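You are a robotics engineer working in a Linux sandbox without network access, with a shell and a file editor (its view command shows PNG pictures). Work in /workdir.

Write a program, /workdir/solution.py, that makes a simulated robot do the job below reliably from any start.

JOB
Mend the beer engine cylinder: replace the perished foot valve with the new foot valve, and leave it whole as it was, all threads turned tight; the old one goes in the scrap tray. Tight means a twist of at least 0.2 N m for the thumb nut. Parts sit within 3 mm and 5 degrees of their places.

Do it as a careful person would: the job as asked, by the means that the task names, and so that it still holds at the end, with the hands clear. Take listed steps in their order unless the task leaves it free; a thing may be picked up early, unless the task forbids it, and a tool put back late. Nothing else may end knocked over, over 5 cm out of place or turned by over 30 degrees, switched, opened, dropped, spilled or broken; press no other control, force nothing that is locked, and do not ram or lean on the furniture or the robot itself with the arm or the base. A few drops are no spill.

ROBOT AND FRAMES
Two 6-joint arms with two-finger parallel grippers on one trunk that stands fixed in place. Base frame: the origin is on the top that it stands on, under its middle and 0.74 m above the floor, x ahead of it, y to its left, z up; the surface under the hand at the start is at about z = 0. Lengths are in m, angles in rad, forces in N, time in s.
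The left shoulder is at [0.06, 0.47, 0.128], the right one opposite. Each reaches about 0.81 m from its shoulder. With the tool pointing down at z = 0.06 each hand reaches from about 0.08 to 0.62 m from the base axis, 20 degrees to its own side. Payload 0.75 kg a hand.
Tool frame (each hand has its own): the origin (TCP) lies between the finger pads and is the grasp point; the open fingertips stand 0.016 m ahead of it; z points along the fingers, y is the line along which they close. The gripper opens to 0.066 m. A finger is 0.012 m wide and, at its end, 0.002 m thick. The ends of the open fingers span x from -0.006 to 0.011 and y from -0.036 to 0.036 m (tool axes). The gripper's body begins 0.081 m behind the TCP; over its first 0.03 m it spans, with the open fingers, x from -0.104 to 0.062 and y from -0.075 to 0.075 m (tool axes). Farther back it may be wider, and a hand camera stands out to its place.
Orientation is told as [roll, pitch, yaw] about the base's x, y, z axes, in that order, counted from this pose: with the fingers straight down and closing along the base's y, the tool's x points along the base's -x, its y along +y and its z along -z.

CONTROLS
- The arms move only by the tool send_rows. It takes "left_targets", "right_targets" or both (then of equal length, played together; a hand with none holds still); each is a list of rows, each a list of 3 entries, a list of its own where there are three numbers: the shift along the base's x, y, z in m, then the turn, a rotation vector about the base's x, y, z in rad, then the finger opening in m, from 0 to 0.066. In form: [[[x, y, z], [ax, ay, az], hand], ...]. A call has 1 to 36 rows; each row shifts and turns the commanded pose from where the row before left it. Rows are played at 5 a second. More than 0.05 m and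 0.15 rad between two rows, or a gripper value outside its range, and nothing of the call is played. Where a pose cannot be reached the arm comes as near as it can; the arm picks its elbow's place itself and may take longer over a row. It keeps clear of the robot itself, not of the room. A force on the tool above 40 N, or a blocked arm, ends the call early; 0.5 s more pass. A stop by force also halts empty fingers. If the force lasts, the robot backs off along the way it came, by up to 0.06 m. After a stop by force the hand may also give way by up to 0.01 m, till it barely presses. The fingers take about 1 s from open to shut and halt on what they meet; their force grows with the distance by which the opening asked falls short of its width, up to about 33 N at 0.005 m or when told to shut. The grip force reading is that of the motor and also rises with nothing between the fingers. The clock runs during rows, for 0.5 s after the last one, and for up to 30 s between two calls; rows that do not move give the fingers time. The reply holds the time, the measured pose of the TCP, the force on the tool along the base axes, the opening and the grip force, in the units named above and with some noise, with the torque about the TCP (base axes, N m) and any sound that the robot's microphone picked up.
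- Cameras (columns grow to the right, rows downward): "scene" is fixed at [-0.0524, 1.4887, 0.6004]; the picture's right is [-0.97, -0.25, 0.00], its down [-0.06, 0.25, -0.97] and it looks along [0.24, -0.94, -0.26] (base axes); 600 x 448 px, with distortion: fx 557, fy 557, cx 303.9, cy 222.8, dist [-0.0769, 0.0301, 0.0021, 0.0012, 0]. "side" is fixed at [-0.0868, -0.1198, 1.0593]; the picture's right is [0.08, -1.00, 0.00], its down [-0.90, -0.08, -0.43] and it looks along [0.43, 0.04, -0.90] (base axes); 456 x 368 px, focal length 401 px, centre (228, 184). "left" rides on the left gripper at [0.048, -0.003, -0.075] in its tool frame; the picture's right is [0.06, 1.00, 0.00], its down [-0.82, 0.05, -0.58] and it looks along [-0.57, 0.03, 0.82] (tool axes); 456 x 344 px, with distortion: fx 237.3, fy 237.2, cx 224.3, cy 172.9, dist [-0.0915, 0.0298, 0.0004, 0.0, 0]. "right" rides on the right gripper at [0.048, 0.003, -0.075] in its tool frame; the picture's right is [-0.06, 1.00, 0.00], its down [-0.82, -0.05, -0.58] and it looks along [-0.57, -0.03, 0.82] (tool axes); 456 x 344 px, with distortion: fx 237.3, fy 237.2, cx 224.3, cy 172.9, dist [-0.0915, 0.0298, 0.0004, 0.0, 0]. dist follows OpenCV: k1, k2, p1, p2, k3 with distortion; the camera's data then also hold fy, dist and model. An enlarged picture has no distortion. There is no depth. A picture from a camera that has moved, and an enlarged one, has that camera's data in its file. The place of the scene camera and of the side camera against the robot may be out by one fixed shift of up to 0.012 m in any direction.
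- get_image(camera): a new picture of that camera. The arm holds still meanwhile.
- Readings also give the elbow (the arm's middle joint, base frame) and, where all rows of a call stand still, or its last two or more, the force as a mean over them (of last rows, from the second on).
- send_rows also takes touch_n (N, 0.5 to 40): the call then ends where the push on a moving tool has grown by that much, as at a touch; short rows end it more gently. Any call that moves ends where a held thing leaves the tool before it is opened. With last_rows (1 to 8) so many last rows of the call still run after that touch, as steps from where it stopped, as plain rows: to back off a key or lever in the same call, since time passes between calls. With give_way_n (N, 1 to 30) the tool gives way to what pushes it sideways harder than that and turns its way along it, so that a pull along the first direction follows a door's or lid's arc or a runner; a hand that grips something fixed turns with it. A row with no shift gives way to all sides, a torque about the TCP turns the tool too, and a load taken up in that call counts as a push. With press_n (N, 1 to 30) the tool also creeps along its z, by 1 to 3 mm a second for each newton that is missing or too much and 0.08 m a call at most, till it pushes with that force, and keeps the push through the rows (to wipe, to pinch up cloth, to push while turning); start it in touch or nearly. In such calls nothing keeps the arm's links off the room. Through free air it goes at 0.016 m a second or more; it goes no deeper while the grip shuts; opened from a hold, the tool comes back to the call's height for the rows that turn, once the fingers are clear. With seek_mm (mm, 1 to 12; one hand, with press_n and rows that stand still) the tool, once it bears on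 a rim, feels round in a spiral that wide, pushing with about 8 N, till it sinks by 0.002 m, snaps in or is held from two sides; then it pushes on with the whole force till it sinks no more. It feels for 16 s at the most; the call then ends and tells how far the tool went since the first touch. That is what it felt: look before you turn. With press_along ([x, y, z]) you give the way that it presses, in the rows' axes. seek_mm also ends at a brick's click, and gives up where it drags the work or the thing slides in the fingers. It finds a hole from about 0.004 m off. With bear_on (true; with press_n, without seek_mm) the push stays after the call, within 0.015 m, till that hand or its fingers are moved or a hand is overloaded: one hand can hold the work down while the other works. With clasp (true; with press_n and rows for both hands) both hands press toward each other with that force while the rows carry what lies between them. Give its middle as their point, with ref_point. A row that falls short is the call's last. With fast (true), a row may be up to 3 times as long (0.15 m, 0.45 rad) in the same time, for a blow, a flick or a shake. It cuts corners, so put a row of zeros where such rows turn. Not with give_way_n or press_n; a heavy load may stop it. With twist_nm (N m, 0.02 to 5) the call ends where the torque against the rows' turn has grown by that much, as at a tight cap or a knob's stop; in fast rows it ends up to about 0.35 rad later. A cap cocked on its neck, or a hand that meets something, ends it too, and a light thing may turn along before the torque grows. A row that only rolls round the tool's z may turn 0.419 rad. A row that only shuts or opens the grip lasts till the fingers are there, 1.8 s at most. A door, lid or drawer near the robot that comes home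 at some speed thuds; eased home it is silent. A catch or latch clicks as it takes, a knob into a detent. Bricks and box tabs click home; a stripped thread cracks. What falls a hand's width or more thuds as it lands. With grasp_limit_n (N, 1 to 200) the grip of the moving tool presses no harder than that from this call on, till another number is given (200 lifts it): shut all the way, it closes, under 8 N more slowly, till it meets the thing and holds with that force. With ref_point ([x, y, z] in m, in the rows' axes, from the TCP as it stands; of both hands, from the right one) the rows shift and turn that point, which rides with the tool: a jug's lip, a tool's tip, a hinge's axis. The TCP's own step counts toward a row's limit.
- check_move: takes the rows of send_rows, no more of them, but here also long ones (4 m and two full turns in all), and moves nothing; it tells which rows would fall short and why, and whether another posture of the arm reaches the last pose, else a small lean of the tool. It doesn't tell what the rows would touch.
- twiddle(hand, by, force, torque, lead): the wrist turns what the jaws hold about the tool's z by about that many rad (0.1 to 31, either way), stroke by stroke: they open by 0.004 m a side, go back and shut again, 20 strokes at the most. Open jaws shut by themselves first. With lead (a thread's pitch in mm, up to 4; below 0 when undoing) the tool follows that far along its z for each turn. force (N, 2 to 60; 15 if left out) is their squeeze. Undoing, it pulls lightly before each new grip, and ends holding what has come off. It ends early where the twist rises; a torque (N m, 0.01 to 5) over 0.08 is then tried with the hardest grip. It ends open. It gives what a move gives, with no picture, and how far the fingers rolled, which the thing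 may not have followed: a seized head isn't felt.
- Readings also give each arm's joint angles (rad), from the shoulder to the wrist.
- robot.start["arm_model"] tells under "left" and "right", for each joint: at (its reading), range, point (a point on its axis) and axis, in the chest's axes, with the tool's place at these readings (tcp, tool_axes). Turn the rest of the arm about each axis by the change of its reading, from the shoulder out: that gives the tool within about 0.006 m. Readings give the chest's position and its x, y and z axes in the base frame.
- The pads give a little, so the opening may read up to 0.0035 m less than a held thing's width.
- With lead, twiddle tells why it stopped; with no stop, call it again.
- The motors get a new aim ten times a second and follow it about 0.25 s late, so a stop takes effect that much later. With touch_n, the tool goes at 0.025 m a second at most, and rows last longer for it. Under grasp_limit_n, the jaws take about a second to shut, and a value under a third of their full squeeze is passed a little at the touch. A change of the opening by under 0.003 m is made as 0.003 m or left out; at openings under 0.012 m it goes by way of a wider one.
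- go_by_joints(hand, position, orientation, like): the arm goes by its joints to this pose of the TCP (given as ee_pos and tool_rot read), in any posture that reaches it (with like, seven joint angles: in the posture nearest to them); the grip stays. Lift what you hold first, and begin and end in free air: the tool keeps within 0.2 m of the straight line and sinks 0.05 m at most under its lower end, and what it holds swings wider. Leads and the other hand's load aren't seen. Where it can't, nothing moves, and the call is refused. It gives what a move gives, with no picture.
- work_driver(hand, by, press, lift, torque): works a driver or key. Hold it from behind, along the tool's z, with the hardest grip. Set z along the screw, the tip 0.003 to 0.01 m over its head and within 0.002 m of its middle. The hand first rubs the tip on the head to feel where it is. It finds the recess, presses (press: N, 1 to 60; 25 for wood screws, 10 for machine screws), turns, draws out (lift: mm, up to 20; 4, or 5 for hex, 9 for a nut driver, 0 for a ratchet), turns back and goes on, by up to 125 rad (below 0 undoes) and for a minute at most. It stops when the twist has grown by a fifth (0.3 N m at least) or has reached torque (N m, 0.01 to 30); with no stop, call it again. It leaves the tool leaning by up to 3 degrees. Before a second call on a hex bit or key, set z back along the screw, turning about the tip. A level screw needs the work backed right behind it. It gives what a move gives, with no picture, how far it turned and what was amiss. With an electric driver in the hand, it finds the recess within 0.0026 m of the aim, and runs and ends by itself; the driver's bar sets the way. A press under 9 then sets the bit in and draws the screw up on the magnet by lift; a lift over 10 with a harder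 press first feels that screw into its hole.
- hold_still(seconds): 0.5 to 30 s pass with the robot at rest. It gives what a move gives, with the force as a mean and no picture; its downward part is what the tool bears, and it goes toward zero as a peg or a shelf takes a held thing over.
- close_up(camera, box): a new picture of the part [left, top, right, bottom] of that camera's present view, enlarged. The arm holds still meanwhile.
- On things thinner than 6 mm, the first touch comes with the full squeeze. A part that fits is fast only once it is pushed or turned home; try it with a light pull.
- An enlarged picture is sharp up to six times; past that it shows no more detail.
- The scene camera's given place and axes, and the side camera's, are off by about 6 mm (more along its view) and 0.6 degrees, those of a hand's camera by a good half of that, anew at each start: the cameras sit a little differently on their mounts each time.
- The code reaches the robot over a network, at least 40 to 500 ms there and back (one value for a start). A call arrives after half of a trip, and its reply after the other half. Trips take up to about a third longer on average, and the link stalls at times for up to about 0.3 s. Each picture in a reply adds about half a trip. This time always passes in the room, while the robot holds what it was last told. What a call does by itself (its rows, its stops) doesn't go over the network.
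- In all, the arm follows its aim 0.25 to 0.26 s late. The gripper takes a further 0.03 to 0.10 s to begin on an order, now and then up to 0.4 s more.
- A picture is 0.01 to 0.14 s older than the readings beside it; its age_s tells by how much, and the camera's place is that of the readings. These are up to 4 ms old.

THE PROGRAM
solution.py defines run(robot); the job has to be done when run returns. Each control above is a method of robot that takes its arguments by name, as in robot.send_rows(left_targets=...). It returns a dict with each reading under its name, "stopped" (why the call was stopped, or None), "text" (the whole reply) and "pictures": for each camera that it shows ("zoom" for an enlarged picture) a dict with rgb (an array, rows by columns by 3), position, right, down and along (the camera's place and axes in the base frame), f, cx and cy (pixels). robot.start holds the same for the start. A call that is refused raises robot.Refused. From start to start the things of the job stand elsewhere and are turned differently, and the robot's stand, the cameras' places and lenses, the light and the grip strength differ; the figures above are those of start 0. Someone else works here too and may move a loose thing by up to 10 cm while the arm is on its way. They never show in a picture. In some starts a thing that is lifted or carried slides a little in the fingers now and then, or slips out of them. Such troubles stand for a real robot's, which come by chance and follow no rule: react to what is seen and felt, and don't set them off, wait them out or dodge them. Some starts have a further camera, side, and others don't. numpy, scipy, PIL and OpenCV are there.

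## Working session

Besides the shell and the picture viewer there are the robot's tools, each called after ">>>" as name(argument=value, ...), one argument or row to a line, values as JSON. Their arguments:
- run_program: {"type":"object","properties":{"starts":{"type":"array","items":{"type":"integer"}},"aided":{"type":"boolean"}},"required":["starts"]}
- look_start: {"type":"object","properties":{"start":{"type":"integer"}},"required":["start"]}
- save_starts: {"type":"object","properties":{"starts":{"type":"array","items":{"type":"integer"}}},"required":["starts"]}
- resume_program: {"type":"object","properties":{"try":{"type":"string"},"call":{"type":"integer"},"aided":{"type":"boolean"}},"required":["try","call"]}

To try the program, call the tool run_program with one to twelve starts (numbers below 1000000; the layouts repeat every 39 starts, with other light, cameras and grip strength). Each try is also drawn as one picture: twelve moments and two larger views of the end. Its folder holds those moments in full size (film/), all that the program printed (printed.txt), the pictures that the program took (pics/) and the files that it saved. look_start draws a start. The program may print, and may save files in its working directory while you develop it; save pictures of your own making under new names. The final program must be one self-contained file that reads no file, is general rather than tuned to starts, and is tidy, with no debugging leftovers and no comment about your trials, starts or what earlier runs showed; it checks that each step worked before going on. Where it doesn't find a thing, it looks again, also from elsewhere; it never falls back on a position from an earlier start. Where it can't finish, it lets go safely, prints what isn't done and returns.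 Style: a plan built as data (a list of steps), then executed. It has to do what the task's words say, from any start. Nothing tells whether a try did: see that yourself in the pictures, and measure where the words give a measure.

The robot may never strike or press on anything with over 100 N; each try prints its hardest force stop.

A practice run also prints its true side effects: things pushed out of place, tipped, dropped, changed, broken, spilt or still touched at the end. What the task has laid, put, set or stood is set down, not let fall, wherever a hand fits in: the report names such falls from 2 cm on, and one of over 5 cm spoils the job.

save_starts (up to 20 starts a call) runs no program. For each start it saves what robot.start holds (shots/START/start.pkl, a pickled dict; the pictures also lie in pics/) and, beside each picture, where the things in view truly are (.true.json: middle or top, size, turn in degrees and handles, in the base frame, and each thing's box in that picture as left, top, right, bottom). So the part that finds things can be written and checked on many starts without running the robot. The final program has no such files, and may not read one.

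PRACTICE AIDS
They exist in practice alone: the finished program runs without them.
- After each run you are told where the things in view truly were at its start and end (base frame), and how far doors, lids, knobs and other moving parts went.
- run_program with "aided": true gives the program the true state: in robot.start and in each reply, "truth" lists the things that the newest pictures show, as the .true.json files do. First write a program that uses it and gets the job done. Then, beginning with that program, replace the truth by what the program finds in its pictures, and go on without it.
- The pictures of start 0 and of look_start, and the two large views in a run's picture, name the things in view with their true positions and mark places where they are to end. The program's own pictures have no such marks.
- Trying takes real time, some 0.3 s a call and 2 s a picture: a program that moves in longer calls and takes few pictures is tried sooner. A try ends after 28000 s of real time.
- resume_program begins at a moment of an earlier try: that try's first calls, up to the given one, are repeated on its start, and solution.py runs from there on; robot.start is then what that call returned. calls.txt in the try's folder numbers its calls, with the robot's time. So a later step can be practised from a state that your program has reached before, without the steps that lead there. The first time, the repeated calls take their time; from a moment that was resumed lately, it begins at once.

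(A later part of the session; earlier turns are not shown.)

View /workdir/runs/071_start447/film.png

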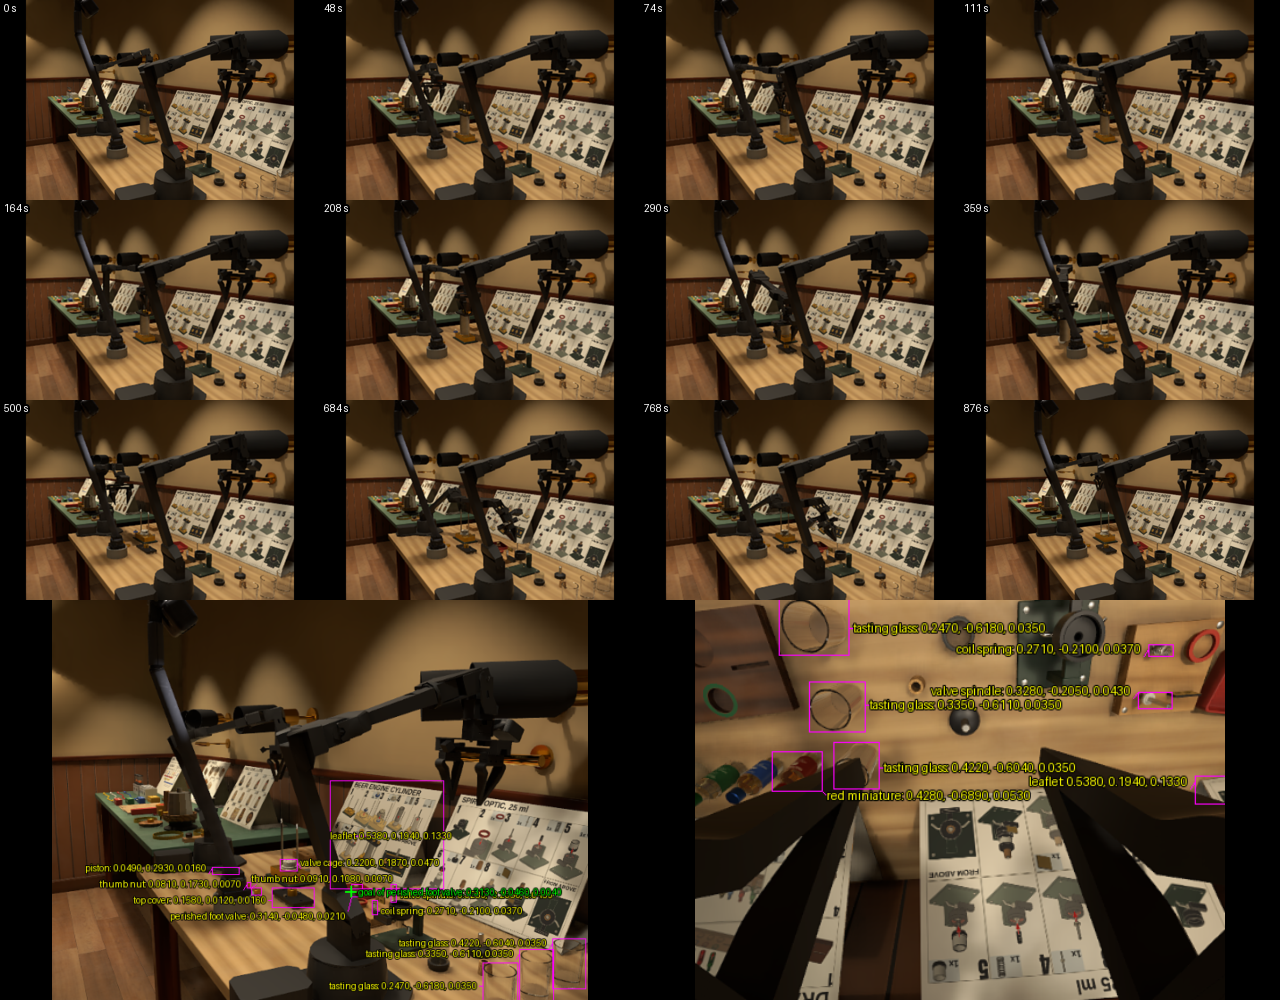

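```bash
cd /workdir && grep -n "STEP 6" runs/071_start447/log.txt; awk '/^STEP 5/,/^STEP 7/' runs/071_start447/log.txt | cut -c1-240 | head -70; ls runs/071_start447 | head -100; sed -n 236,256p runs/071_start447/calls.txt | cut -c1-260
```

```text
129:STEP 6 take off the barrel t=332 call 229 cpu 43
STEP 5 take out the piston t=289 call 192 cpu 33
   choose room 0.028 clutter 0.00 yaw -90.0 lean [-5. -0.] at [  0.   -0.6 182.1]
   via [-93.1 -33.6 167.1]
  [048_glance]
   choose room 0.028 clutter 0.00 yaw -90.0 lean [-5. -0.] at [  0.   -0.6 182.1]
   choose room 0.028 clutter 0.00 yaw -90.0 lean [-5. -0.] at [  0.   -0.6 182.1]
  [049_sight] share 0.83/0.81 n 134 d [-0.5 -0.3  0.8] [ 0.1 -0.2 -0.2] 
  [050_piston] share 0.70/0.67 n 102 d [-0.2 -0.2 -1.3] [ 0.2  0.  -0. ] at [-0.2 -0.2 58.7] tilt 0.2 yaw -0.0
   grip at t=304 off [ 0.5 -0.5 -1.3] [-0.2  0.4  0.1] F [-0.9, 1.3, -0.4] Tz 0.04 o 40.0 q5 -0.43
   shut on piston: 9.0
  [051_held] share 0.76/0.74 n 184 d [-0.9 -0.6 -0.6] [ 0.3 -0.2 -0.1] at [ 12.6   0.5 119.5] tilt 174.7 yaw 90.2
      [0.76 0.7  0.6  0.53]
   choose room 0.028 clutter 0.00 yaw -119.8 lean [-4.5  2.8] at [-280.8  -57.3  120.1]
   via [-259.8   -8.4  166.7]
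  [052_held] share 0.76/0.72 n 178 d [-0.1 -0.1 -0.1] [ 0.1 -0.1 -0. ] at [ 12.4   0.4 119.4] tilt 174.8 yaw 90.2
      [0.76 0.68 0.6  0.53]
   lowered t=316 off [ 9.  25.7 44.8] [ 2.5 -1.1  7.5] F [0.5, 1.8, -1.3] Tz 0.0 o 9.0 q5 0.03
   bears t=317 off [ 9.  25.6 44.8] [ 2.5 -1.1  7.5] F [0.1, 1.7, -0.5] Tz 0.0 o 9.0 q5 0.03
  [053_piston] share 0.11/0.10 n 250 d [-0.9  0.6  0.5] [0.  0.4 0.1] at [-270.6  -24.9   45.6] tilt 2.7 yaw -22.4
   find piston
  [054_piston] share 0.14/0.13 n 165 d [ 2.9  0.3 27.8] [-12.3  99.1  10.3] at [-266.8  -25.3   27.8] tilt 99.6 yaw -165.3
  [055_piston] share 0.66/0.64 n 103 d [-21.  -13.   28.5] [-58.1  81.5  52.7] at [-244.    48.    28.5] tilt 95.1 yaw -106.3
  [056_glance]
  [057_piston] share 0.86/0.85 n 306 d [ 0.1 -1.  -2.5] [-2.5  1.2  0.4] at [-243.9   47.    26.1] tilt 97.9 yaw -108.8
STEP 6 take off the barrel t=332 call 229 cpu 43
   choose room 0.028 clutter 0.00 yaw -90.0 lean [ 0. -0.] at [  0.  -2. 142.]
  [058_glance]
   choose room 0.028 clutter 0.00 yaw -90.0 lean [ 0. -0.] at [  0.  -2. 142.]
   choose room 0.028 clutter 0.00 yaw -90.0 lean [ 0. -0.] at [  0.  -2. 142.]
  [059_sight] share 0.81/0.72 n 133 d [-0.1  0.1 -0.4] [-0.1 -0.1 -0.1] 
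  [060_barrel] share 0.67/0.61 n 241 d [-0.8  0.4 -0.8] [ 0.4  0.4 -0. ] at [-0.8  0.4 39.2] tilt 0.6 yaw 0.0
   grip at t=346 off [ 0.4  0.3 -0.6] [ 0.2 -0.1  0.3] F [0.6, 0.5, 0.8] Tz -0.02 o 66.1 q5 -0.40
   shut on barrel: 55.7
  [061_held] share 0.67/0.63 n 206 d [-1.8  0.8  0. ] [-0.5 -0.9 -0. ] at [ -1.2   0.8 100.5] tilt 178.5 yaw 90.3
      [0.67 0.66 0.38 0.33]
   choose room 0.028 clutter 0.00 yaw -119.7 lean [ 1.5 -0.3] at [-256.6  -45.1  100.5]
   via [-220.8   50.9  164.5]
  [062_held] share 0.67/0.65 n 201 d [-0.  -0.7  3.5] [0.5 0.1 0. ] at [ -1.3   0.1 104. ] tilt 178.7 yaw 90.3
      [0.46 0.66 0.65 0.38]
   lowered t=360 off [ 5.9 18.4 41.9] [0.2 0.  3. ] F [0.6, 3.6, -5.5] Tz 0.04 o 55.7 q5 -0.09
   bears t=361 off [ 5.9 18.4 41.9] [0.2 0.  3. ] F [0.6, 2.5, -4.4] Tz 0.06 o 55.7 q5 -0.09
   SOUND heard: thud, thud
  [063_barrel] share 0.10/0.08 n 242 d [1.5 0.8 0.2] [ 0.1 -0.7 -0. ] at [-248.8  -24.5   42. ] tilt 0.8 yaw -27.0
   find barrel
  [064_barrel] share 0.19/0.15 n 166 d [  4.5 -13.5  33.7] [-37.7  86.9  36.1] at [-245.8  -38.8   33.7] tilt 92.5 yaw -134.4
  [065_barrel] share 0.28/0.19 n 82 d [ 79.9 -53.2  50.2] [-118.4   37.8   98.5] at [-185.1 -366.3   50.2] tilt 100.7 yaw -39.0
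  [066_barrel] share 0.22/0.21 n 70 d [ 28.6 -36.8  24.4] [-89.9  54.1  89. ] at [-153.3   24.2   24.4] tilt 90.6 yaw -68.9
  [067_barrel] share 0.27/0.26 n 174 d [-72.2 -32.2  38.3] [-33.1  87.8  31.6] at [-460.7 -334.6   38.3] tilt 92.2 yaw -135.0
  [068_glance]
  [069_barrel] share 0.25/0.24 n 113 d [ 0.7 27.8 20.8] [-22.4  81.7  24.8] at [-249.6    2.5   20.8] tilt 83.9 yaw 29.9
  [070_barrel] share 0.23/0.22 n 133 d [-56.1 -18.8  34.1] [-13.8  93.1  13. ] at [-246.3   24.7   34.1] tilt 93.8 yaw -164.3
  [071_barrel] share 0.30/0.29 n 130 d [-40.4  27.2  27.7] [-6.  83.5  6. ] at [-188.9   86.1   27.7] tilt 83.7 yaw 3.6
  [072_barrel] share 0.34/0.33 n 94 d [-8.2 69.  26. ] [ 66.5  69.8 -67.6] at [-210.5  174.7   26. ] tilt 89.0 yaw -83.3
  [073_glance]
  [074_barrel] share 0.16/0.15 n 111 d [ 1.7 -1.5 44.9] [-25.7  91.6  23.8] at [-248.5  -26.8   44.9] tilt 94.2 yaw -148.5
  [075_barrel] share 0.26/0.22 n 71 d [45.1 70.6 34.6] [ 98.8  52.9 -89.3] at [-112.7  107.4   34.6] tilt 95.9 yaw 57.6
  [076_barrel] share 0.34/0.32 n 190 d [-25.1  36.7  28.7] [ 61.   76.8 -58.7] at [-410.3   44.6   28.7] tilt 92.2 yaw 103.0
  [077_barrel] share 0.80/0.28 n 120 d [ -3.6 -80.9  24. ] [-69.5  69.4  69.3] at [-389.1  -29.2   24. ] tilt 90.2 yaw -94.0
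  [078_glance]
  [079_barrel] share 0.22/0.21 n 104 d [ 16.5 -19.5  38.1] [ 55.1  74.4 -57.8] at [-233.8  -44.9   38.1] tilt 87.5 yaw -76.0
  [080_barrel] share 0.21/0.13 n 90 d [19.2 52.2 27.9] [ 77.6  65.8 -75.1] at [-138.3  129.1   27.9] tilt 91.8 yaw 78.7
  [081_barrel] share 0.28/0.27 n 176 d [-70.9 -51.4  40.8] [-35.3  88.7  33. ] at [-453.1 -235.5   40.8] tilt 93.7 yaw -135.0
  [082_barrel] share 0.49/0.41 n 156 d [ 26.3 -20.6  39.1] [-125.4    1.7  127.3] at [-359.2 -247.9   39.1] tilt 89.1 yaw 173.3
  [083_glance]
  [084_barrel] share 0.27/0.26 n 92 d [12.7 21.1 38.4] [-58.9  80.3  54.6] at [-237.6   -4.2   38.4] tilt 94.4 yaw -107.5
  [085_barrel] share 0.25/0.25 n 87 d [-53.2 -30.8  30.8] [-22.4  91.8  20.9] at [-240.4   65.9   30.8] tilt 93.8 yaw -151.5
  [086_barrel] share 0.26/0.25 n 135 d [ -0.9 -53.5  32.2] [-80.8  65.   76.4] at [-175.8  -21.8   32.2] tilt 93.1 yaw -75.4
  [087_barrel] share 0.29/0.27 n 95 d [ 25.  -40.1  33. ] [-78.7  60.7  80.8] at [-182.9   17.7   33. ] tilt 88.5 yaw 104.7
  [088_glance]
   via [-245.7   61.6   80.7]
001_sight.jpg
001_sight.pkl
002_sight.jpg
002_sight.pkl
003_sight.jpg
003_sight.pkl
004_sight.jpg
004_sight.pkl
005_sight.jpg
005_sight.pkl
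006_sight.jpg
006_sight.pkl
007_sight.jpg
007_sight.pkl
008_sight.jpg
008_sight.pkl
009_sight.jpg
009_sight.pkl
010_leaflet.jpg
010_leaflet.pkl
011_tray.jpg
011_tray.pkl
012_tray.jpg
012_tray.pkl
013_tray.jpg
013_tray.pkl
014_glance.jpg
014_glance.pkl
015_tray.jpg
015_tray.pkl
016_tray.jpg
016_tray.pkl
017_tray.jpg
017_tray.pkl
018_new_valve.jpg
018_new_valve.pkl
019_glance.jpg
019_glance.pkl
020_tray.jpg
020_tray.pkl
021_tray.jpg
021_tray.pkl
022_tray.jpg
022_tray.pkl
023_glance.jpg
023_glance.pkl
024_tray.jpg
024_tray.pkl
025_glance.jpg
025_glance.pkl
026_tray.jpg
026_tray.pkl
027_glance.jpg
027_glance.pkl
028_tray.jpg
028_tray.pkl
029_glance.jpg
029_glance.pkl
030_fingers.jpg
030_fingers.pkl
031_glance.jpg
031_glance.pkl
032_sight.jpg
032_sight.pkl
033_left_nut.jpg
033_left_nut.pkl
034_held.jpg
034_held.pkl
035_left_nut.jpg
035_left_nut.pkl
036_glance.jpg
036_glance.pkl
037_sight.jpg
037_sight.pkl
038_right_nut.jpg
038_right_nut.pkl
039_held.jpg
039_held.pkl
040_right_nut.jpg
040_right_nut.pkl
041_glance.jpg
041_glance.pkl
042_glance.jpg
042_glance.pkl
043_glance.jpg
043_glance.pkl
044_sight.jpg
044_sight.pkl
045_cover.jpg
045_cover.pkl
046_held.jpg
046_held.pkl
047_cover.jpg
047_cover.pkl
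048_glance.jpg
048_glance.pkl
049_sight.jpg
049_sight.pkl
050_piston.jpg
050_piston.pkl
236 340.4 s send_rows
237 341.1 s send_rows
238 341.9 s send_rows
239 342.6 s send_rows
240 343.4 s send_rows
241 344.1 s send_rows
242 345.5 s send_rows
243 346.4 s send_rows
244 348.1 s send_rows
245 349.2 s send_rows
246 350.4 s send_rows
247 351.5 s send_rows
248 352.7 s send_rows
249 353.9 s send_rows
250 353.9 s close_up
251 357.2 s send_rows
252 358.5 s send_rows
253 358.6 s close_up
254 359.6 s send_rows
255 360.3 s send_rows
256 361.1 s send_rows
```

```bash
cd /workdir && cat src/e_bench.py
```

```text
# ---------------------------------------------------------------- the bench

CELL, HALF = 0.004, 0.6


def grid(middle, half, step):
    side = np.arange(-half, half + step / 2, step)
    return np.stack(np.meshgrid(middle[0] + side, middle[1] + side, [0.0], indexing="ij"), -1)[:, :, 0]


def distance_to(mask):
    return cv2.distanceTransform((~mask).astype(np.uint8), cv2.DIST_L2, 5) * CELL


def by_seat(name, T, within=0.008):
    return name in SEATS and np.hypot(*(T - SEATS[name])[:2, 3]) < within and tilt_of(T) < 60 * DEG


class Bench:
    """Where the things are, in the axes of the cylinder's base, and the room that they leave."""

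    def __init__(self):
        self.floor = grid((0, 0), HALF, CELL)
        self.bare = np.zeros(self.floor.shape[:2], bool)
        self.things, self.last, self.reliefs = {}, {}, {}

    def note(self, name, T):
        self.things[name] = self.last[name] = T
        self.reliefs.clear()

    def forget(self, name):
        self.reliefs.clear()
        return self.things.pop(name, None)

    def on_cylinder(self, name):
        """Whether a part is in or straight above its seat."""
        T = self.things.get(name)
        return name == "base" or (T is not None and by_seat(name, T) and tilt_of(T) < UPRIGHT)

    def sits(self, name, most_tilt=3 * DEG):
        """Whether a part is right down in its seat."""
        T = self.things[name]
        return by_seat(name, T, 0.0028) and T[2, 3] < SEATS[name][2, 3] + 0.0025 and tilt_of(T) < most_tilt

    def in_tray(self, name):
        middle = apply(inv(self.things["tray"]) @ self.things[name], KINDS[name].middle)
        return np.abs(middle / (0.05, 0.036, 0.035)).max() < 1

    def cells(self, points):
        return tuple(np.clip(np.round((points[:, :2] + HALF) / CELL).astype(int), 0, len(self.floor) - 1).T)

    def relief(self, margin=0.0, but=()):
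        """The height of the highest thing within margin of each cell."""
        key = margin, tuple(but)
        if key not in self.reliefs:
            if margin:
                size = 2 * round(margin / CELL) + 1
                heights = cv2.dilate(self.relief(0.0, but), cv2.getStructuringElement(cv2.MORPH_ELLIPSE, (size, size)))
            else:
                heights = np.full(self.bare.shape, -0.002, np.float32)
                for name in set(self.things) - set(but):
                    points = apply(self.things[name], KINDS[name].skin)
                    np.maximum.at(heights, self.cells(points), points[:, 2].astype(np.float32))
            self.reliefs[key] = heights
        return self.reliefs[key]

    def rise(self, points, margin, but=()):
        """How far points have to rise to be above everything within margin of them."""
        return (self.relief(margin, but)[self.cells(points)] - points[:, 2]).max()

    def room(self, points, but=()):
        """The widest of some margins that points keep from everything."""
        return next((m for m in (0.028, 0.02, 0.012, 0.008, CELL, CELL / 4) if self.rise(points, m, but) < 0), 0.0)

    def clutter(self, points):
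        """Of those of some points that are low, the share that is over neither bare wood nor a known thing."""
        cells = self.cells(points[points[:, 2] < 0.05])
        return (~self.bare[cells] & (self.relief(0.008)[cells] < 0)).sum() / max(len(cells[0]), 100)

    def ways_out(self, name, length):
        """The shifts along the bench that take a part the farthest from the other things, the best first."""
        space = distance_to(self.relief(0.0, (name,)) > 0)
        middle = apply(self.things[name], KINDS[name].middle)
        return sorted((length * spin(angle * DEG)[:3, 0] for angle in ALL_ROUND[::2]),
                      key=lambda way: -space[self.cells(spaced(middle, middle + way, CELL))].mean())[:4]

    def off_wall(self, points):
        """How far some points keep from the wall, with its back to which the leaflet stands."""
        return 0.0965 - apply(inv(self.things["leaflet"]), points)[:, 0].max() if "leaflet" in self.things else np.inf

    def top(self):
        """The cells of the bench's top as far as it has been seen: those within the wide stretches of bare wood."""
        ahead = apply(inv(self.things["mast"]), self.floor)[..., 0]
        wide = np.argwhere((distance_to(~self.bare) > 0.018) & (ahead > -0.05))
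        hull = cv2.fillConvexPoly(np.zeros(self.bare.shape, np.uint8), cv2.convexHull(wide[:, ::-1].astype(np.int32)), 1)
        return distance_to(hull > 0) < 0.008

    def ledges(self):
        """The places on other things where a fallen part may come to lie."""
        tops = (("cover", 0.016, (0.016, 0.038, 0)), ("cover", 0.016, (-0.016, 0.038, 0)),
                ("base", 0.034, (0, 0.048, 0)), ("base", 0.034, (0, 0.016, 0)), ("tray", 0.004, (0.022, 0, 0)))
        return [apply(self.things[name], UP * height + side * np.array(aside))
                for name, height, aside in tops if name in self.things for side in (1, -1)]

    def sunk(self, name, T):
        """How deep a thing at T would reach into what it lies on."""
        lowest = -KINDS[name].depth(T)
        top = self.relief(0.0, (name,))[self.cells(apply(T, [KINDS[name].middle]))][0]
        return (top if 0 < top < lowest + 0.01 and not by_seat(name, T) else 0) - lowest

    def aloft(self, name, T):
        """How high a thing at T would float above all that could bear it."""
        return -self.rise(apply(T, KINDS[name].skin), 0.0, (name, "leaflet")) - 0.002

    def mistaken(self, name, T, eye):
        """Whether what is seen at T, away from its seat, is another thing: it is inside that, or in line with its axis."""
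        middle = apply(T, [KINDS[name].middle])
        others = [(KINDS[other], place) for other, place in self.things.items() if other != name]
        axes = [([Round(0.005, 0, 2 * kind.middle[2])], place) for kind, place in others if isinstance(kind, Part)]
        inside = hidden(middle, middle + UP * 1e-5, [(kind.solids, place) for kind, place in others], 0.003)
        return not by_seat(name, T) and (inside[0] or name in SEATS and hidden(2 * middle - eye, eye, axes)[0])

    def scan(self, view, camera, wood, covered):
        """Note which of the cells that a picture shows are bare wood; those in a shadow stay what they were."""
        seen = apply(inv(camera), self.floor)
        pixels = view.project(seen)
        shown = view.inside(pixels, 4) & (np.linalg.norm(seen, axis=-1) < 0.6)
        shown &= sample(covered.astype(np.float32), pixels) == 0
        plain = self.bare | (sample(view.off_tint(wood), pixels) < 1)
        self.bare[shown] = (plain & (sample(view.likeness(wood, None), pixels) < 0.5))[shown]

    def free_place(self, name, waist, elbow_room):
        """The best place to stand a part: on bare wood before the robot, in easy reach, out of the work's way; or None."""
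        part, relief = KINDS[name], self.relief(0.0, (name,))
        reach = np.linalg.norm(self.floor - waist, axis=-1)
        around = distance_to(~self.bare | (relief > 0)) - part.radius
        slack = [around - 0.03, reach - 0.23, 0.46 - reach]
        if part.tall:
            slack.append(distance_to(relief > TALL) - part.radius - 0.05 - elbow_room)
            slack += [np.linalg.norm(self.floor - self.things[site][:3, 3], axis=-1) - 0.15
                      for site in ("base", "new valve", "tray") if site in self.things]
        else:
            slack.append(distance_to(relief > TALL) - 0.1 - elbow_room)
        score = np.minimum(np.min(slack, 0), 0.01) - 0.06 * np.linalg.norm(self.floor, axis=-1)
        ahead, left, _ = np.moveaxis(apply(inv(self.things["mast"]), self.floor), -1, 0)
        score[(around < 0.012) | (reach < 0.19) | (reach > 0.52) | (ahead < -0.07) | (left > 0.55)] = -np.inf
        return self.floor[np.unravel_index(score.argmax(), score.shape)] if np.isfinite(score.max()) else None
```

```bash
cd /workdir && cat src/d_arm.py src/f_hand.py
```

```text
# ---------------------------------------------------------------- the arm

JOINTS = [0, 1, 3, 4, 5, 6]


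class Chain:
    """The arm's joints as the readings have them."""

    def __init__(self, model, chest):
        self.at = np.array(model["at"])[JOINTS]
        self.axes = unit(np.array(model["axis"])[JOINTS])
        self.points = np.array(model["point"])[JOINTS] + chest
        self.limits = np.array(model["range"])[JOINTS]
        self.tool = pose(np.array(model["tcp"]) + chest, Rotation.from_matrix(np.array(model["tool_axes"]).T).as_matrix())
        self.span = np.linalg.norm(np.diff(self.points[[1, 2, 4]], axis=0), axis=1).sum()
        self.wrist = apply(inv(self.tool), self.points[4])

    def frames(self, q):
        """Each joint's axis, a point on it, and the tool's pose."""
        T, axes, points = np.eye(4), [], []
        for axis, point, R in zip(self.axes, self.points, rot(self.axes * (q - self.at)[:, None])):
            axes.append(T[:3, :3] @ axis)
            points.append(apply(T, point))
            T = T @ pose(point - R @ point, R)
        return np.array(axes), np.array(points), T @ self.tool

    def jacobian(self, q):
        axes, points, tool = self.frames(q)
        return np.vstack([np.cross(axes, tool[:3, 3] - points).T, axes.T])

    def solve(self, goal):
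        """Joint angles for a tool pose with the elbow up, or None where they don't reach it with room to spare."""
        away = apply(goal, self.wrist) - self.points[1]
        if np.linalg.norm(away) > self.span - 0.005 or np.hypot(*away[:2]) < 0.11:
            return None
        heading = np.arctan2(away[1], away[0])
        q = np.array([heading * self.axes[0, 2], 0, 1.5, 0, 1.6, wrap(tool_angles(goal)[0] - heading) * self.axes[5, 2]])
        for _ in range(25):
            miss = gap_between(self.frames(q)[2], goal)
            if np.abs(miss).max() < 1e-4:
                q[5] = wrap(q[5])
                return q if (q > self.limits[:, 0] + 0.04).all() and (q < self.limits[:, 1] - 0.04).all() else None
            J = self.jacobian(q)
            q = q + np.clip(np.linalg.solve(J.T @ J + 1e-5 * np.eye(6), J.T @ miss), -0.4, 0.4)
        return None


class Calibration:
    """What lies between the readings and the truth, fitted to the hand camera's sights of the base and the fingers.

    Its numbers: 6 joint offsets, 4 joints' give under weight, the arm's stand (3), the tool on the wrist (5),
    the camera on the tool (6), and the cylinder's base on the bench (3).
    """

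    MEAN = np.r_[np.zeros(6), np.array([0.0, 0.1, 0.9, 0.3]) * DEG, np.zeros(17)]
    SPREAD = np.r_[0.02, 0.015, 0.015, 0.05, 0.03, 0.05, np.array([0.1, 0.2, 0.3, 0.3]) * DEG, 0.001, 0.003, 0.003,
                   0.0007, 0.0007, 0.001, 0.003, 0.003, [0.004] * 3, [0.006] * 3, 0.025, 0.025, 0.12]
    MOUNT, BENCH = slice(18, 24), slice(24, 27)

    def __init__(self, chain):
        self.chain, self.x = chain, self.MEAN.copy()
        self.cov = np.diag(self.SPREAD ** 2)
        self.guess = np.eye(4)
        self.sights, self.finger_sights = [], []

    @property
    def base(self):
        x, y, yaw = self.x[self.BENCH]
        return self.guess @ standing(x, y, 0, yaw)

    @property
    def mount(self):
        return nudged(np.eye(4), self.x[self.MOUNT])

    def levers(self, q):
        """The first 18 numbers' ways of moving the tool, as twists in the robot's axes."""
        axes, points, tool = self.chain.frames(q)
        weights = [(1, 0.8, (points[1] + points[2]) / 2), (2, 0.6, (points[2] + points[4]) / 2),
                   (4, 0.4, (points[4] + points[5]) / 2), (5, 0.5, apply(tool, (-0.008, 0, -0.1)))]
        torque = [sum(np.cross(at - points[j], -9.81 * mass * UP) @ axes[j] for link, mass, at in weights if link >= j)
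                  for j in range(1, 5)]
        turns = np.vstack([np.cross(points, axes).T, axes.T])
        return np.hstack([turns, turns[:, 1:5] * torque, adjoint(pose(points[1]))[:, 2:5], adjoint(tool)[:, :5]])

    def to_bench(self, levers):
        """The motion that takes a read pose to the true one, in the axes of the cylinder's base."""
        x, E = self.x, inv(self.base)
        stages = [levers[:, 10:13] @ x[10:13]]
        stages += [levers[:, j] * x[j] + (levers[:, 5 + j] * x[5 + j] if 1 <= j <= 4 else 0) for j in range(6)]
        for twist in stages + [levers[:, 13:18] @ x[13:18]]:
            shift, turn = twist[:3], twist[3:]
            E = E @ pose(shift + np.cross(turn, shift) / 2 + np.cross(turn, np.cross(turn, shift)) / 6, rot(turn))
        return E

    def camera(self, told, levers):
        return self.to_bench(levers) @ told @ self.mount

    def expect(self, told, levers):
        """The base in the camera's axes, and how the numbers move it."""
        T = inv(self.camera(told, levers))
        return T, np.hstack([-adjoint(inv(self.base)) @ levers, -adjoint(inv(T)), np.eye(6)[:, [0, 1, 5]]])

    @staticmethod
    def wobble(T, size=1.0):
        """The covariance of what the numbers can't describe, for a thing at T in the camera's axes."""
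        return doubt(T, pose((0, 0, 0.05)), [0.0004 * size] * 3, [0.002 * size] * 3)

    def solve(self):
        for _ in range(2):
            H = np.diag(self.SPREAD ** -2.0)
            g = H @ (self.MEAN - self.x)
            for k, (told, levers, fit) in enumerate(self.sights):
                T, J = self.expect(told, levers)
                newest = k == len(self.sights) - 1
                info = np.linalg.solve(np.eye(6) + fit.info @ self.wobble(T, 0.25 if newest else 1.0), fit.info)
                miss = step_between(T, fit.T)
                if not newest and len(self.sights) > 3:
                    info = info / (1 + miss @ info @ miss / 40)
                H += J.T @ info @ J
                g += J.T @ info @ miss
            for nominal, fit in self.finger_sights:
                T = inv(nominal @ self.mount)
                J = -adjoint(inv(T))
                H[self.MOUNT, self.MOUNT] += J.T @ fit.info @ J
                g[self.MOUNT] += J.T @ fit.info @ step_between(T, fit.T)
            self.cov = np.linalg.inv(H)
            self.x = self.x + self.cov @ g


class Arm:
    """The left arm, moved and measured in true poses on the bench."""

    def __init__(self, robot):
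        self.robot, self.reply = robot, robot.start
        self.chain = Chain(robot.start["arm_model"]["left"], np.array(robot.start["chest position"]))
        self.cal = Calibration(self.chain)
        self.asked, self.aim = OPEN, -UP
        self.play = np.array([0.006, 0.008, 0.008, 0.0025, 0.0025, 0.004])
        self.lag, self.way = np.zeros(6), np.zeros(6)

    @property
    def q(self):
        return np.array(self.reply["left_joint angles"])[JOINTS]

    @property
    def read(self):
        turned = Rotation.from_euler("xyz", self.reply["left_tool_rot"]).as_matrix()
        return pose(self.reply["left_ee_pos"], turned @ TOOL_DOWN)

    @property
    def to_bench(self):
        return self.cal.to_bench(self.cal.levers(self.q))

    @property
    def tool(self):
        return self.to_bench @ self.read

    @property
    def shoulder(self):
        return apply(inv(self.cal.base), self.chain.points[1])

    @property
    def waist(self):
        return self.shoulder * (1, 1, 0)

    @property
    def opening(self):
        return self.reply["left_opening"]

    def heading(self, place):
        away = place - self.waist
        return np.arctan2(away[1], away[0])

    def call(self, control, **arguments):
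        try:
            self.reply = getattr(self.robot, control)(**arguments)
        except self.robot.Refused as refusal:
            raise Trouble(f"a move was refused ({refusal})")
        return self.reply["stopped"]

    def rows(self, steps, **options):
        """Play rows of shift and turn. A stop is a trouble unless one was asked for; returns whether that came."""
        for first in range(0, len(steps), 36):
            some = steps[first:first + 36]
            targets = [[step[:3].tolist(), step[3:].tolist(), self.asked] for step in some]
            if stopped := self.call("send_rows", left_targets=targets, **options):
                log("   STOP", stopped)  #D
                if "now the measured" in stopped:
                    self.aim = self.read[:3, 2]
                if "twist_nm" in options and "torque" in stopped:
                    return True
                raise Trouble(f"the arm was stopped ({stopped})")
            for step in some:
                self.aim = rot(step[3:]) @ self.aim
        return False

    def grip(self, opening):
        self.asked = float(opening)
        self.rows([np.zeros(6)] * 2)

    def reading_for(self, goal):
        """The pose and joint angles that are read when the tool is truly at goal; None where it can't be."""
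        read = inv(self.to_bench) @ goal
        for _ in range(2):
            q = self.chain.solve(read)
            if q is None:
                return None, None
            read = inv(self.cal.to_bench(self.cal.levers(q))) @ goal
        return read, q

    def turn_to(self, q):
        """About how far the tool's yaw changes on the way to these joint angles."""
        return sum((q[j] - self.q[j]) * self.chain.axes[j, 2] for j in (0, 5))

    def take_up(self, change):
        """What the joints' commands need beyond a change of their angles to get through their friction."""
        way = np.sign(change)
        moving = np.abs(change) > (0.0004, 0.0004, 0.0004, 0.001, 0.001, 0.002)
        return moving * way * np.maximum(self.play - way * self.lag, 0.0007)

    def note_lag(self, asked, moved):
        """Follow where each joint stands in its dead band, and learn the band's width from reversals."""
        self.lag = self.lag + asked - moved
        for j in np.flatnonzero(np.abs(moved) > 0.0015):
            way = np.sign(moved[j])
            if way == -self.way[j] and abs(moved[j]) < 0.03:
                self.play[j] = np.clip(self.play[j] + 0.2 * (way * self.lag[j] - self.play[j]), 0.001, 0.016)
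            self.way[j], self.lag[j] = way, way * self.play[j]
        self.lag = np.clip(self.lag, -2 * self.play, 2 * self.play)

    def reckon_lag(self, q, steps):
        """Work out where steps from these joint angles have left each joint in its dead band."""
        for step in steps:
            change = np.linalg.solve(self.chain.jacobian(q), step)
            q, lag = q + change, self.lag + change
            self.lag, self.way = np.clip(lag, -self.play, self.play), np.sign(lag) * (np.abs(lag) > 1.5 * self.play)

    def go(self, goal, speed=0.15, arch=((0, 1), (0, 0)), touching=False):
        """One straight move; arch gives heights above that line at shares of its length."""
        start, turn = self.read, 0.0
        end = inv(self.to_bench) @ goal
        short = close(start, end, 0.02, 0.1)
        read, q = (None, None) if short else self.reading_for(goal)
        if q is not None:
            end, turn = read, self.turn_to(q)
        shares, heights = np.array(arch, float)
        rate = gap_between(*between(start, end, turn, (0.5, 0.51))) * 100
        legs = np.outer(np.diff(shares), rate) + np.outer(np.diff(heights), np.eye(6)[2])
        times = np.r_[0, np.cumsum(np.maximum(np.linalg.norm(legs[:, :3], axis=1) / (speed / 5),
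                                              np.linalg.norm(legs[:, 3:], axis=1) / 0.11) + 1e-9)]
        ticks = np.linspace(0, times[-1], int(np.ceil(times[-1])) + 1)
        path = [raised(T, height) for T, height in
                zip(between(start, end, turn, np.interp(ticks, times, shares)), np.interp(ticks, times, heights))]
        steps = [gap_between(a, b) for a, b in zip(path, path[1:])]
        q, J = self.q, self.chain.jacobian(self.q)
        change = np.linalg.solve(J, steps[0]) * len(steps)
        extra = self.take_up(change)
        steps[0] = steps[0] + J @ extra
        self.rows(steps)
        if short and not touching:
            self.note_lag(change + extra, np.linalg.solve(J, gap_between(start, self.read)))
        else:
            self.reckon_lag(q, steps)

    def plumb(self, goal, speed=0.08):
        """Straight up or down to goal, in stages that each make up for the last one's drift."""
        height = self.tool[2, 3] - goal[2, 3]
        for left in np.linspace(height, 0, int(abs(height) / 0.045) + 2)[1:]:
            self.go(raised(goal, left), speed)

    def trim(self, goal, point):
        """Bring a point that rides with the tool over its goal with the wrist alone, which has the least friction."""
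        J, start, end = self.chain.jacobian(self.q), self.read, inv(self.to_bench) @ goal
        lever = np.vstack([(J[:3] + np.cross(J[3:].T, start[:3, :3] @ point).T)[:2], J[5]])
        miss = np.r_[(apply(end, point) - apply(start, point))[:2], gap_between(start, end)[5]]
        change = np.r_[0, 0, 0, np.linalg.solve(lever[:, 3:], miss)]
        asked = np.clip(change, -0.03, 0.03) + self.take_up(change)
        self.rows([J @ asked])
        self.note_lag(asked, np.linalg.solve(J, gap_between(start, self.read)))

    def settle(self, goal, within=0.0008, point=(0, 0, TIP_Z), speed=0.04):
        """Go to goal and correct till the point is over its place; a hand that bears on something near it stays there."""
        for attempt in range(8):
            miss, turn = apply(goal, point) - apply(self.tool, point), gap_between(self.tool, goal)[3:]
            if attempt and miss[2] < -0.0012 and self.reply["left_ft_force"][2] > 11:
                if miss[2] < -0.004:
                    raise Trouble("something is in the way of the hand")
                goal = raised(goal, 0.0008 - miss[2])
                log("   BEARS", mm(miss), self.reply["left_ft_force"])  #D
                self.go(goal, speed, touching=True)
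            elif abs(miss[2]) > 0.0015 or attempt < 4 and (np.hypot(*miss[:2]) > 0.002 or np.hypot(*turn[:2]) > 0.9 * DEG):
                self.go(goal, speed)
            elif np.hypot(*miss[:2]) > within or abs(turn[2]) > 0.002 + 12 * within:
                self.trim(goal, point)
            else:
                return
        if not close(self.tool, goal, 0.008, 0.1):
            raise Trouble("the hand does not get to its place")

    def descend(self, goal, within=0.0008):
        """Bring the open fingers down round a thing, having first lined them up above it."""
        above = raised(goal, 0.022)
        if self.tool[2, 3] > goal[2, 3] + 0.009:
            self.plumb(above)
            self.settle(above, 0.001)
        self.settle(goal, within, speed=0.03)

    def roll(self, angle, rise=0.0, rate=0.41, **options):
        """Turn the wrist alone; a positive angle turns clockwise, seen from above."""
        n = max(int(np.ceil(abs(angle) / rate)), 1)
        return self.rows([np.r_[UP * rise, self.aim * angle] / n] * n, **options)

    def take_aim(self):
        """Order the present pose outright, after which the commanded way of the tool's z is known."""
        read = self.read
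        self.call("go_by_joints", hand="left", position=read[:3, 3].tolist(), like=np.insert(self.q, 2, 0.0).tolist(),
                  orientation=Rotation.from_matrix(read[:3, :3] @ TOOL_DOWN).as_euler("xyz").tolist())
        self.aim = read[:3, 2]


class Eye:
    """The left hand's camera."""

    def __init__(self, arm):
        self.arm = arm
        self.lens = View(arm.robot.start["pictures"]["left"])
        self.mounts = [inv(arm.read) @ self.lens.told]

    @property
    def nominal(self):
        return nudged(self.mounts[0], np.median([step_between(self.mounts[0], m) for m in self.mounts], 0))

    @property
    def mount(self):
        return self.nominal @ self.arm.cal.mount

    @property
    def place(self):
        return apply(self.arm.tool, self.mount[:3, 3])

    def picture(self, points=None, margin=10):
        """A picture, enlarged to these points if there are any, with the camera's true pose."""
        arm = self.arm
        if points is None:
            view = View(arm.robot.get_image(camera="left")["pictures"]["left"])
        else:
            pixels = self.lens.project(apply(inv(arm.tool @ self.mount), points))
            size = np.array([self.lens.width, self.lens.height])
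            lo, hi = np.clip(pixels.min(0) - margin, 0, size), np.clip(pixels.max(0) + margin, 0, size)
            half = size / 2 * np.clip(((hi - lo) / size).max(), 1 / 5, 1)
            middle = np.clip((lo + hi) / 2, half, size - half)
            box = [int(round(v)) for v in (*(middle - half), *(middle + half))]
            view = View(arm.robot.close_up(camera="left", box=box)["pictures"]["zoom"])
        if len(self.mounts) < 15:
            self.mounts.append(inv(arm.read) @ view.told)
        return view, arm.cal.camera(view.told, arm.cal.levers(arm.q))


# ---------------------------------------------------------------- getting about

HEADROOM = 0.045


class Hand:
    """Moves the hand, and what it holds, clear of the things on the bench."""

    def __init__(self, arm, bench):
        self.arm, self.bench = arm, bench
        self.held = self.hold = self.width = None
        self.foiled = []

    @property
    def empty(self):
        """Whether the fingers have closed so far that the held part can't be between them."""
        return self.arm.opening < self.width / 2

    @property
    def load(self):
        """The held part's solids, as the fingers squash them."""
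        part, way = KINDS[self.held], self.hold[1, :3]
        squash = pose(axes=np.eye(3) - np.outer(way, way) * max(1 - (self.arm.opening + 0.0016) / self.width, 0))
        return [Placed(solid, squash) for solid in part.solids] if part.soft else part.solids

    def points(self, T, opening, load=True):
        """Points all over the hand and its load at T, the lower the farther they are from the fingertips."""
        points = hand_points(round(opening + 0.002, 2))
        slack = 0.04 * np.linalg.norm(points - UP * TIP_Z, axis=1)
        points = apply(T, points) - UP * slack[:, None]
        if self.held and load:
            return np.vstack([points, apply(T @ self.hold, KINDS[self.held].skin[::2])])
        return points

    def tool_for(self, T):
        """The tool's pose that has the held part's foot at T; down between the rods it can lean only a little."""
        part, tool = KINDS[self.held], T @ inv(self.hold)
        if by_seat(self.held, T, 0.02) and apply(SEATS[self.held], part.middle)[2] < 0.05:
            proper = T @ inv(part.hold)
            turn = gap_between(proper, tool)[3:]
            axes = rot(unit(turn) * min(np.linalg.norm(turn), 2 * DEG)) @ proper[:3, :3]
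            tool = pose(T[:3, 3] - axes @ self.hold[:3, 3], axes)
        return tool

    def off_bench(self, T, opening, level=0.0):
        """How far the tool has to rise from T for the fingertips to clear the bench, or a higher level."""
        return max(level + 0.0005 - self.points(T, opening, False)[:, 2].min(), 0.0)

    def hover(self, T, opening, least=0.0, but=()):
        """T, raised till the hand and its load are well above everything near them."""
        points = self.points(T, opening)
        return raised(T, max(self.bench.rise(points, 0.024, but) + 0.013, HEADROOM - points[:, 2].min(), least))

    def posture(self, T):
        """The joint angles for T, or None where the arm falls short or its links would touch something."""
        q = self.arm.reading_for(T)[1]
        if q is None:
            return None
        shoulder, elbow, wrist = apply(self.arm.to_bench, self.arm.chain.frames(q)[1][[1, 2, 4]])
        links = np.vstack([spaced((shoulder + elbow) / 2, elbow, 0.01), spaced(elbow, wrist, 0.01)])
        off_wall = min(self.bench.off_wall(links) - 0.03, self.bench.off_wall(self.points(T, OPEN)))
        return q if off_wall > 0.025 and self.bench.rise(links - UP * 0.035, 0.04, ("arm's foot",)) < 0 else None

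    def choose(self, options, opening, but=(), least=CELL):
        """Of options, each a tool pose, a penalty and a value, the value of the one that is easiest to get at, or None."""
        ranked = []
        for T, penalty, value in options:
            points = self.points(T, opening, False)
            room = self.bench.room(points, but)
            roll = wrap(tool_angles(T)[0] - self.arm.heading(T[:3, 3])) * self.arm.chain.axes[5, 2]
            if room >= least:
                penalty += 20 * self.bench.clutter(points) + 3 * sum(close(T, other, 0.03, 0.6) for other in self.foiled)
                penalty += 300 * max(0.115 - np.linalg.norm(points - self.arm.shoulder, axis=1).min(), 0)
                ranked.append((penalty + 0.024 / room + 0.1 * abs(roll - self.arm.q[5]) + 0.05 * roll ** 2, T, value))
        for _, T, value in sorted(ranked, key=lambda entry: entry[0]):
            if self.posture(T) is not None and self.posture(self.hover(T, opening, 0.02)) is not None:
                log(f"   choose room {self.bench.room(self.points(T, opening, False), but)} clutter {self.bench.clutter(self.points(T, opening, False)):.2f} yaw {dg(tool_angles(T)[0])} lean {dg(tool_angles(T)[1])} at {mm(T[:3, 3])}")  #D
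                return value
        return None

    def rise(self):
        """Straight up into free air, and away from the mast, which is too tall to get over."""
        arm = self.arm
        top = self.hover(arm.tool, arm.opening, but=("mast",))
        if top[2, 3] > arm.tool[2, 3] + 0.005:
            arm.plumb(top)
        if self.hover(top, OPEN)[2, 3] > 0.5 > top[2, 3]:
            away = unit((top - self.bench.things["mast"])[:3, 3] * (1, 1, 0))
            arm.go(self.hover(pose(0.04 * away) @ top, arm.opening, but=("mast",)))

    def arch(self, start, goal, turn, opening):
        """The heights above the straight way that clear everything on it, or None if they are out of reach."""
        shares = np.linspace(0, 1, int(np.linalg.norm(gap_between(start, goal)[:3]) / 0.015 + abs(turn) / 0.12) + 4)
        line = between(start, goal, turn, shares)
        need = np.array([self.hover(T, opening)[2, 3] for T in line])
        need[1:-1] = np.max([need[:-2], need[1:-1], need[2:]], 0)
        tops = np.minimum(np.maximum.accumulate(need), np.maximum.accumulate(need[::-1])[::-1])
        heights = tops - [T[2, 3] for T in line]
        for T, height in list(zip(line, heights))[2:-1:3]:
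            if self.posture(spin_about(raised(T, height), self.arm.heading(T[:3, 3]))) is None:
                return None
        return np.r_[0, shares, 1], np.r_[0, heights, 0]

    def route(self, goal, opening):
        """Legs over everything on the way to a goal in free air; where that is out of reach, by a nearer way."""
        arm, q = self.arm, self.posture(goal)
        if q is None:
            return None
        start, turn = arm.tool, arm.turn_to(q)
        arch = self.arch(start, goal, turn, opening)
        if arch is not None:
            return [(goal, arch)]
        yaw = tool_angles(between(start, goal, turn, [0.5])[0])[0]
        for aside, share, reach in product((0, 20, -20), (0, 1, 0.5), (0.33, 0.26, 0.4, 0.48)):
            heading = arm.heading((start + (goal - start) * share)[:3, 3]) + aside * DEG
            via = self.hover(pose(arm.waist + reach * spin(heading)[:3, 0], tool_axes(yaw)), opening)
            if self.posture(via) is not None:
                legs = [(b, self.arch(a, b, turn / 2, opening)) for a, b in ((start, via), (via, goal))]
                if all(arch is not None for _, arch in legs):
                    log("   via", mm(via[:3, 3]))  #D
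                    return legs
        return None

    def reach(self, goal, opening=None):
        """Go to a goal in free air, if there is a way; returns whether there is."""
        self.rise()
        legs = self.route(goal, max(self.arm.opening, opening or 0))
        for T, arch in legs or ():
            self.arm.asked = self.arm.asked if opening is None else opening
            self.arm.go(T, arch=arch)
        return legs is not None

    def travel(self, goal, opening=None):
        if not self.reach(goal, opening):
            raise Trouble("the arm finds no way there")

    def shut(self, name, width):
        """Grip a part, and take it off the bench's list."""
        self.arm.grip(0)
        log(f"   shut on {name}: {mm(self.arm.opening)}")  #D
        if not width - (max(0.35 * width, 0.005) if KINDS[name].soft else 0.005) < self.arm.opening < width + 0.003:
            raise Trouble(f"the fingers did not get the {name}")
        hold = inv(self.arm.tool) @ self.bench.forget(name)
        gripped = apply(hold, UP * apply(inv(hold), PADS)[2])
        self.held, self.hold, self.width = name, pose((0, -gripped[1], 0)) @ hold, width

    def let_go(self, opening):
        self.bench.note(self.held, self.arm.tool @ self.hold)
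        self.held = None
        self.arm.grip(opening)


def spin_about(T, yaw):
    """The tool pose T, turned about its own z to this yaw."""
    return pose(T[:3, 3], tool_axes(yaw, tool_angles(T)[1]))
```

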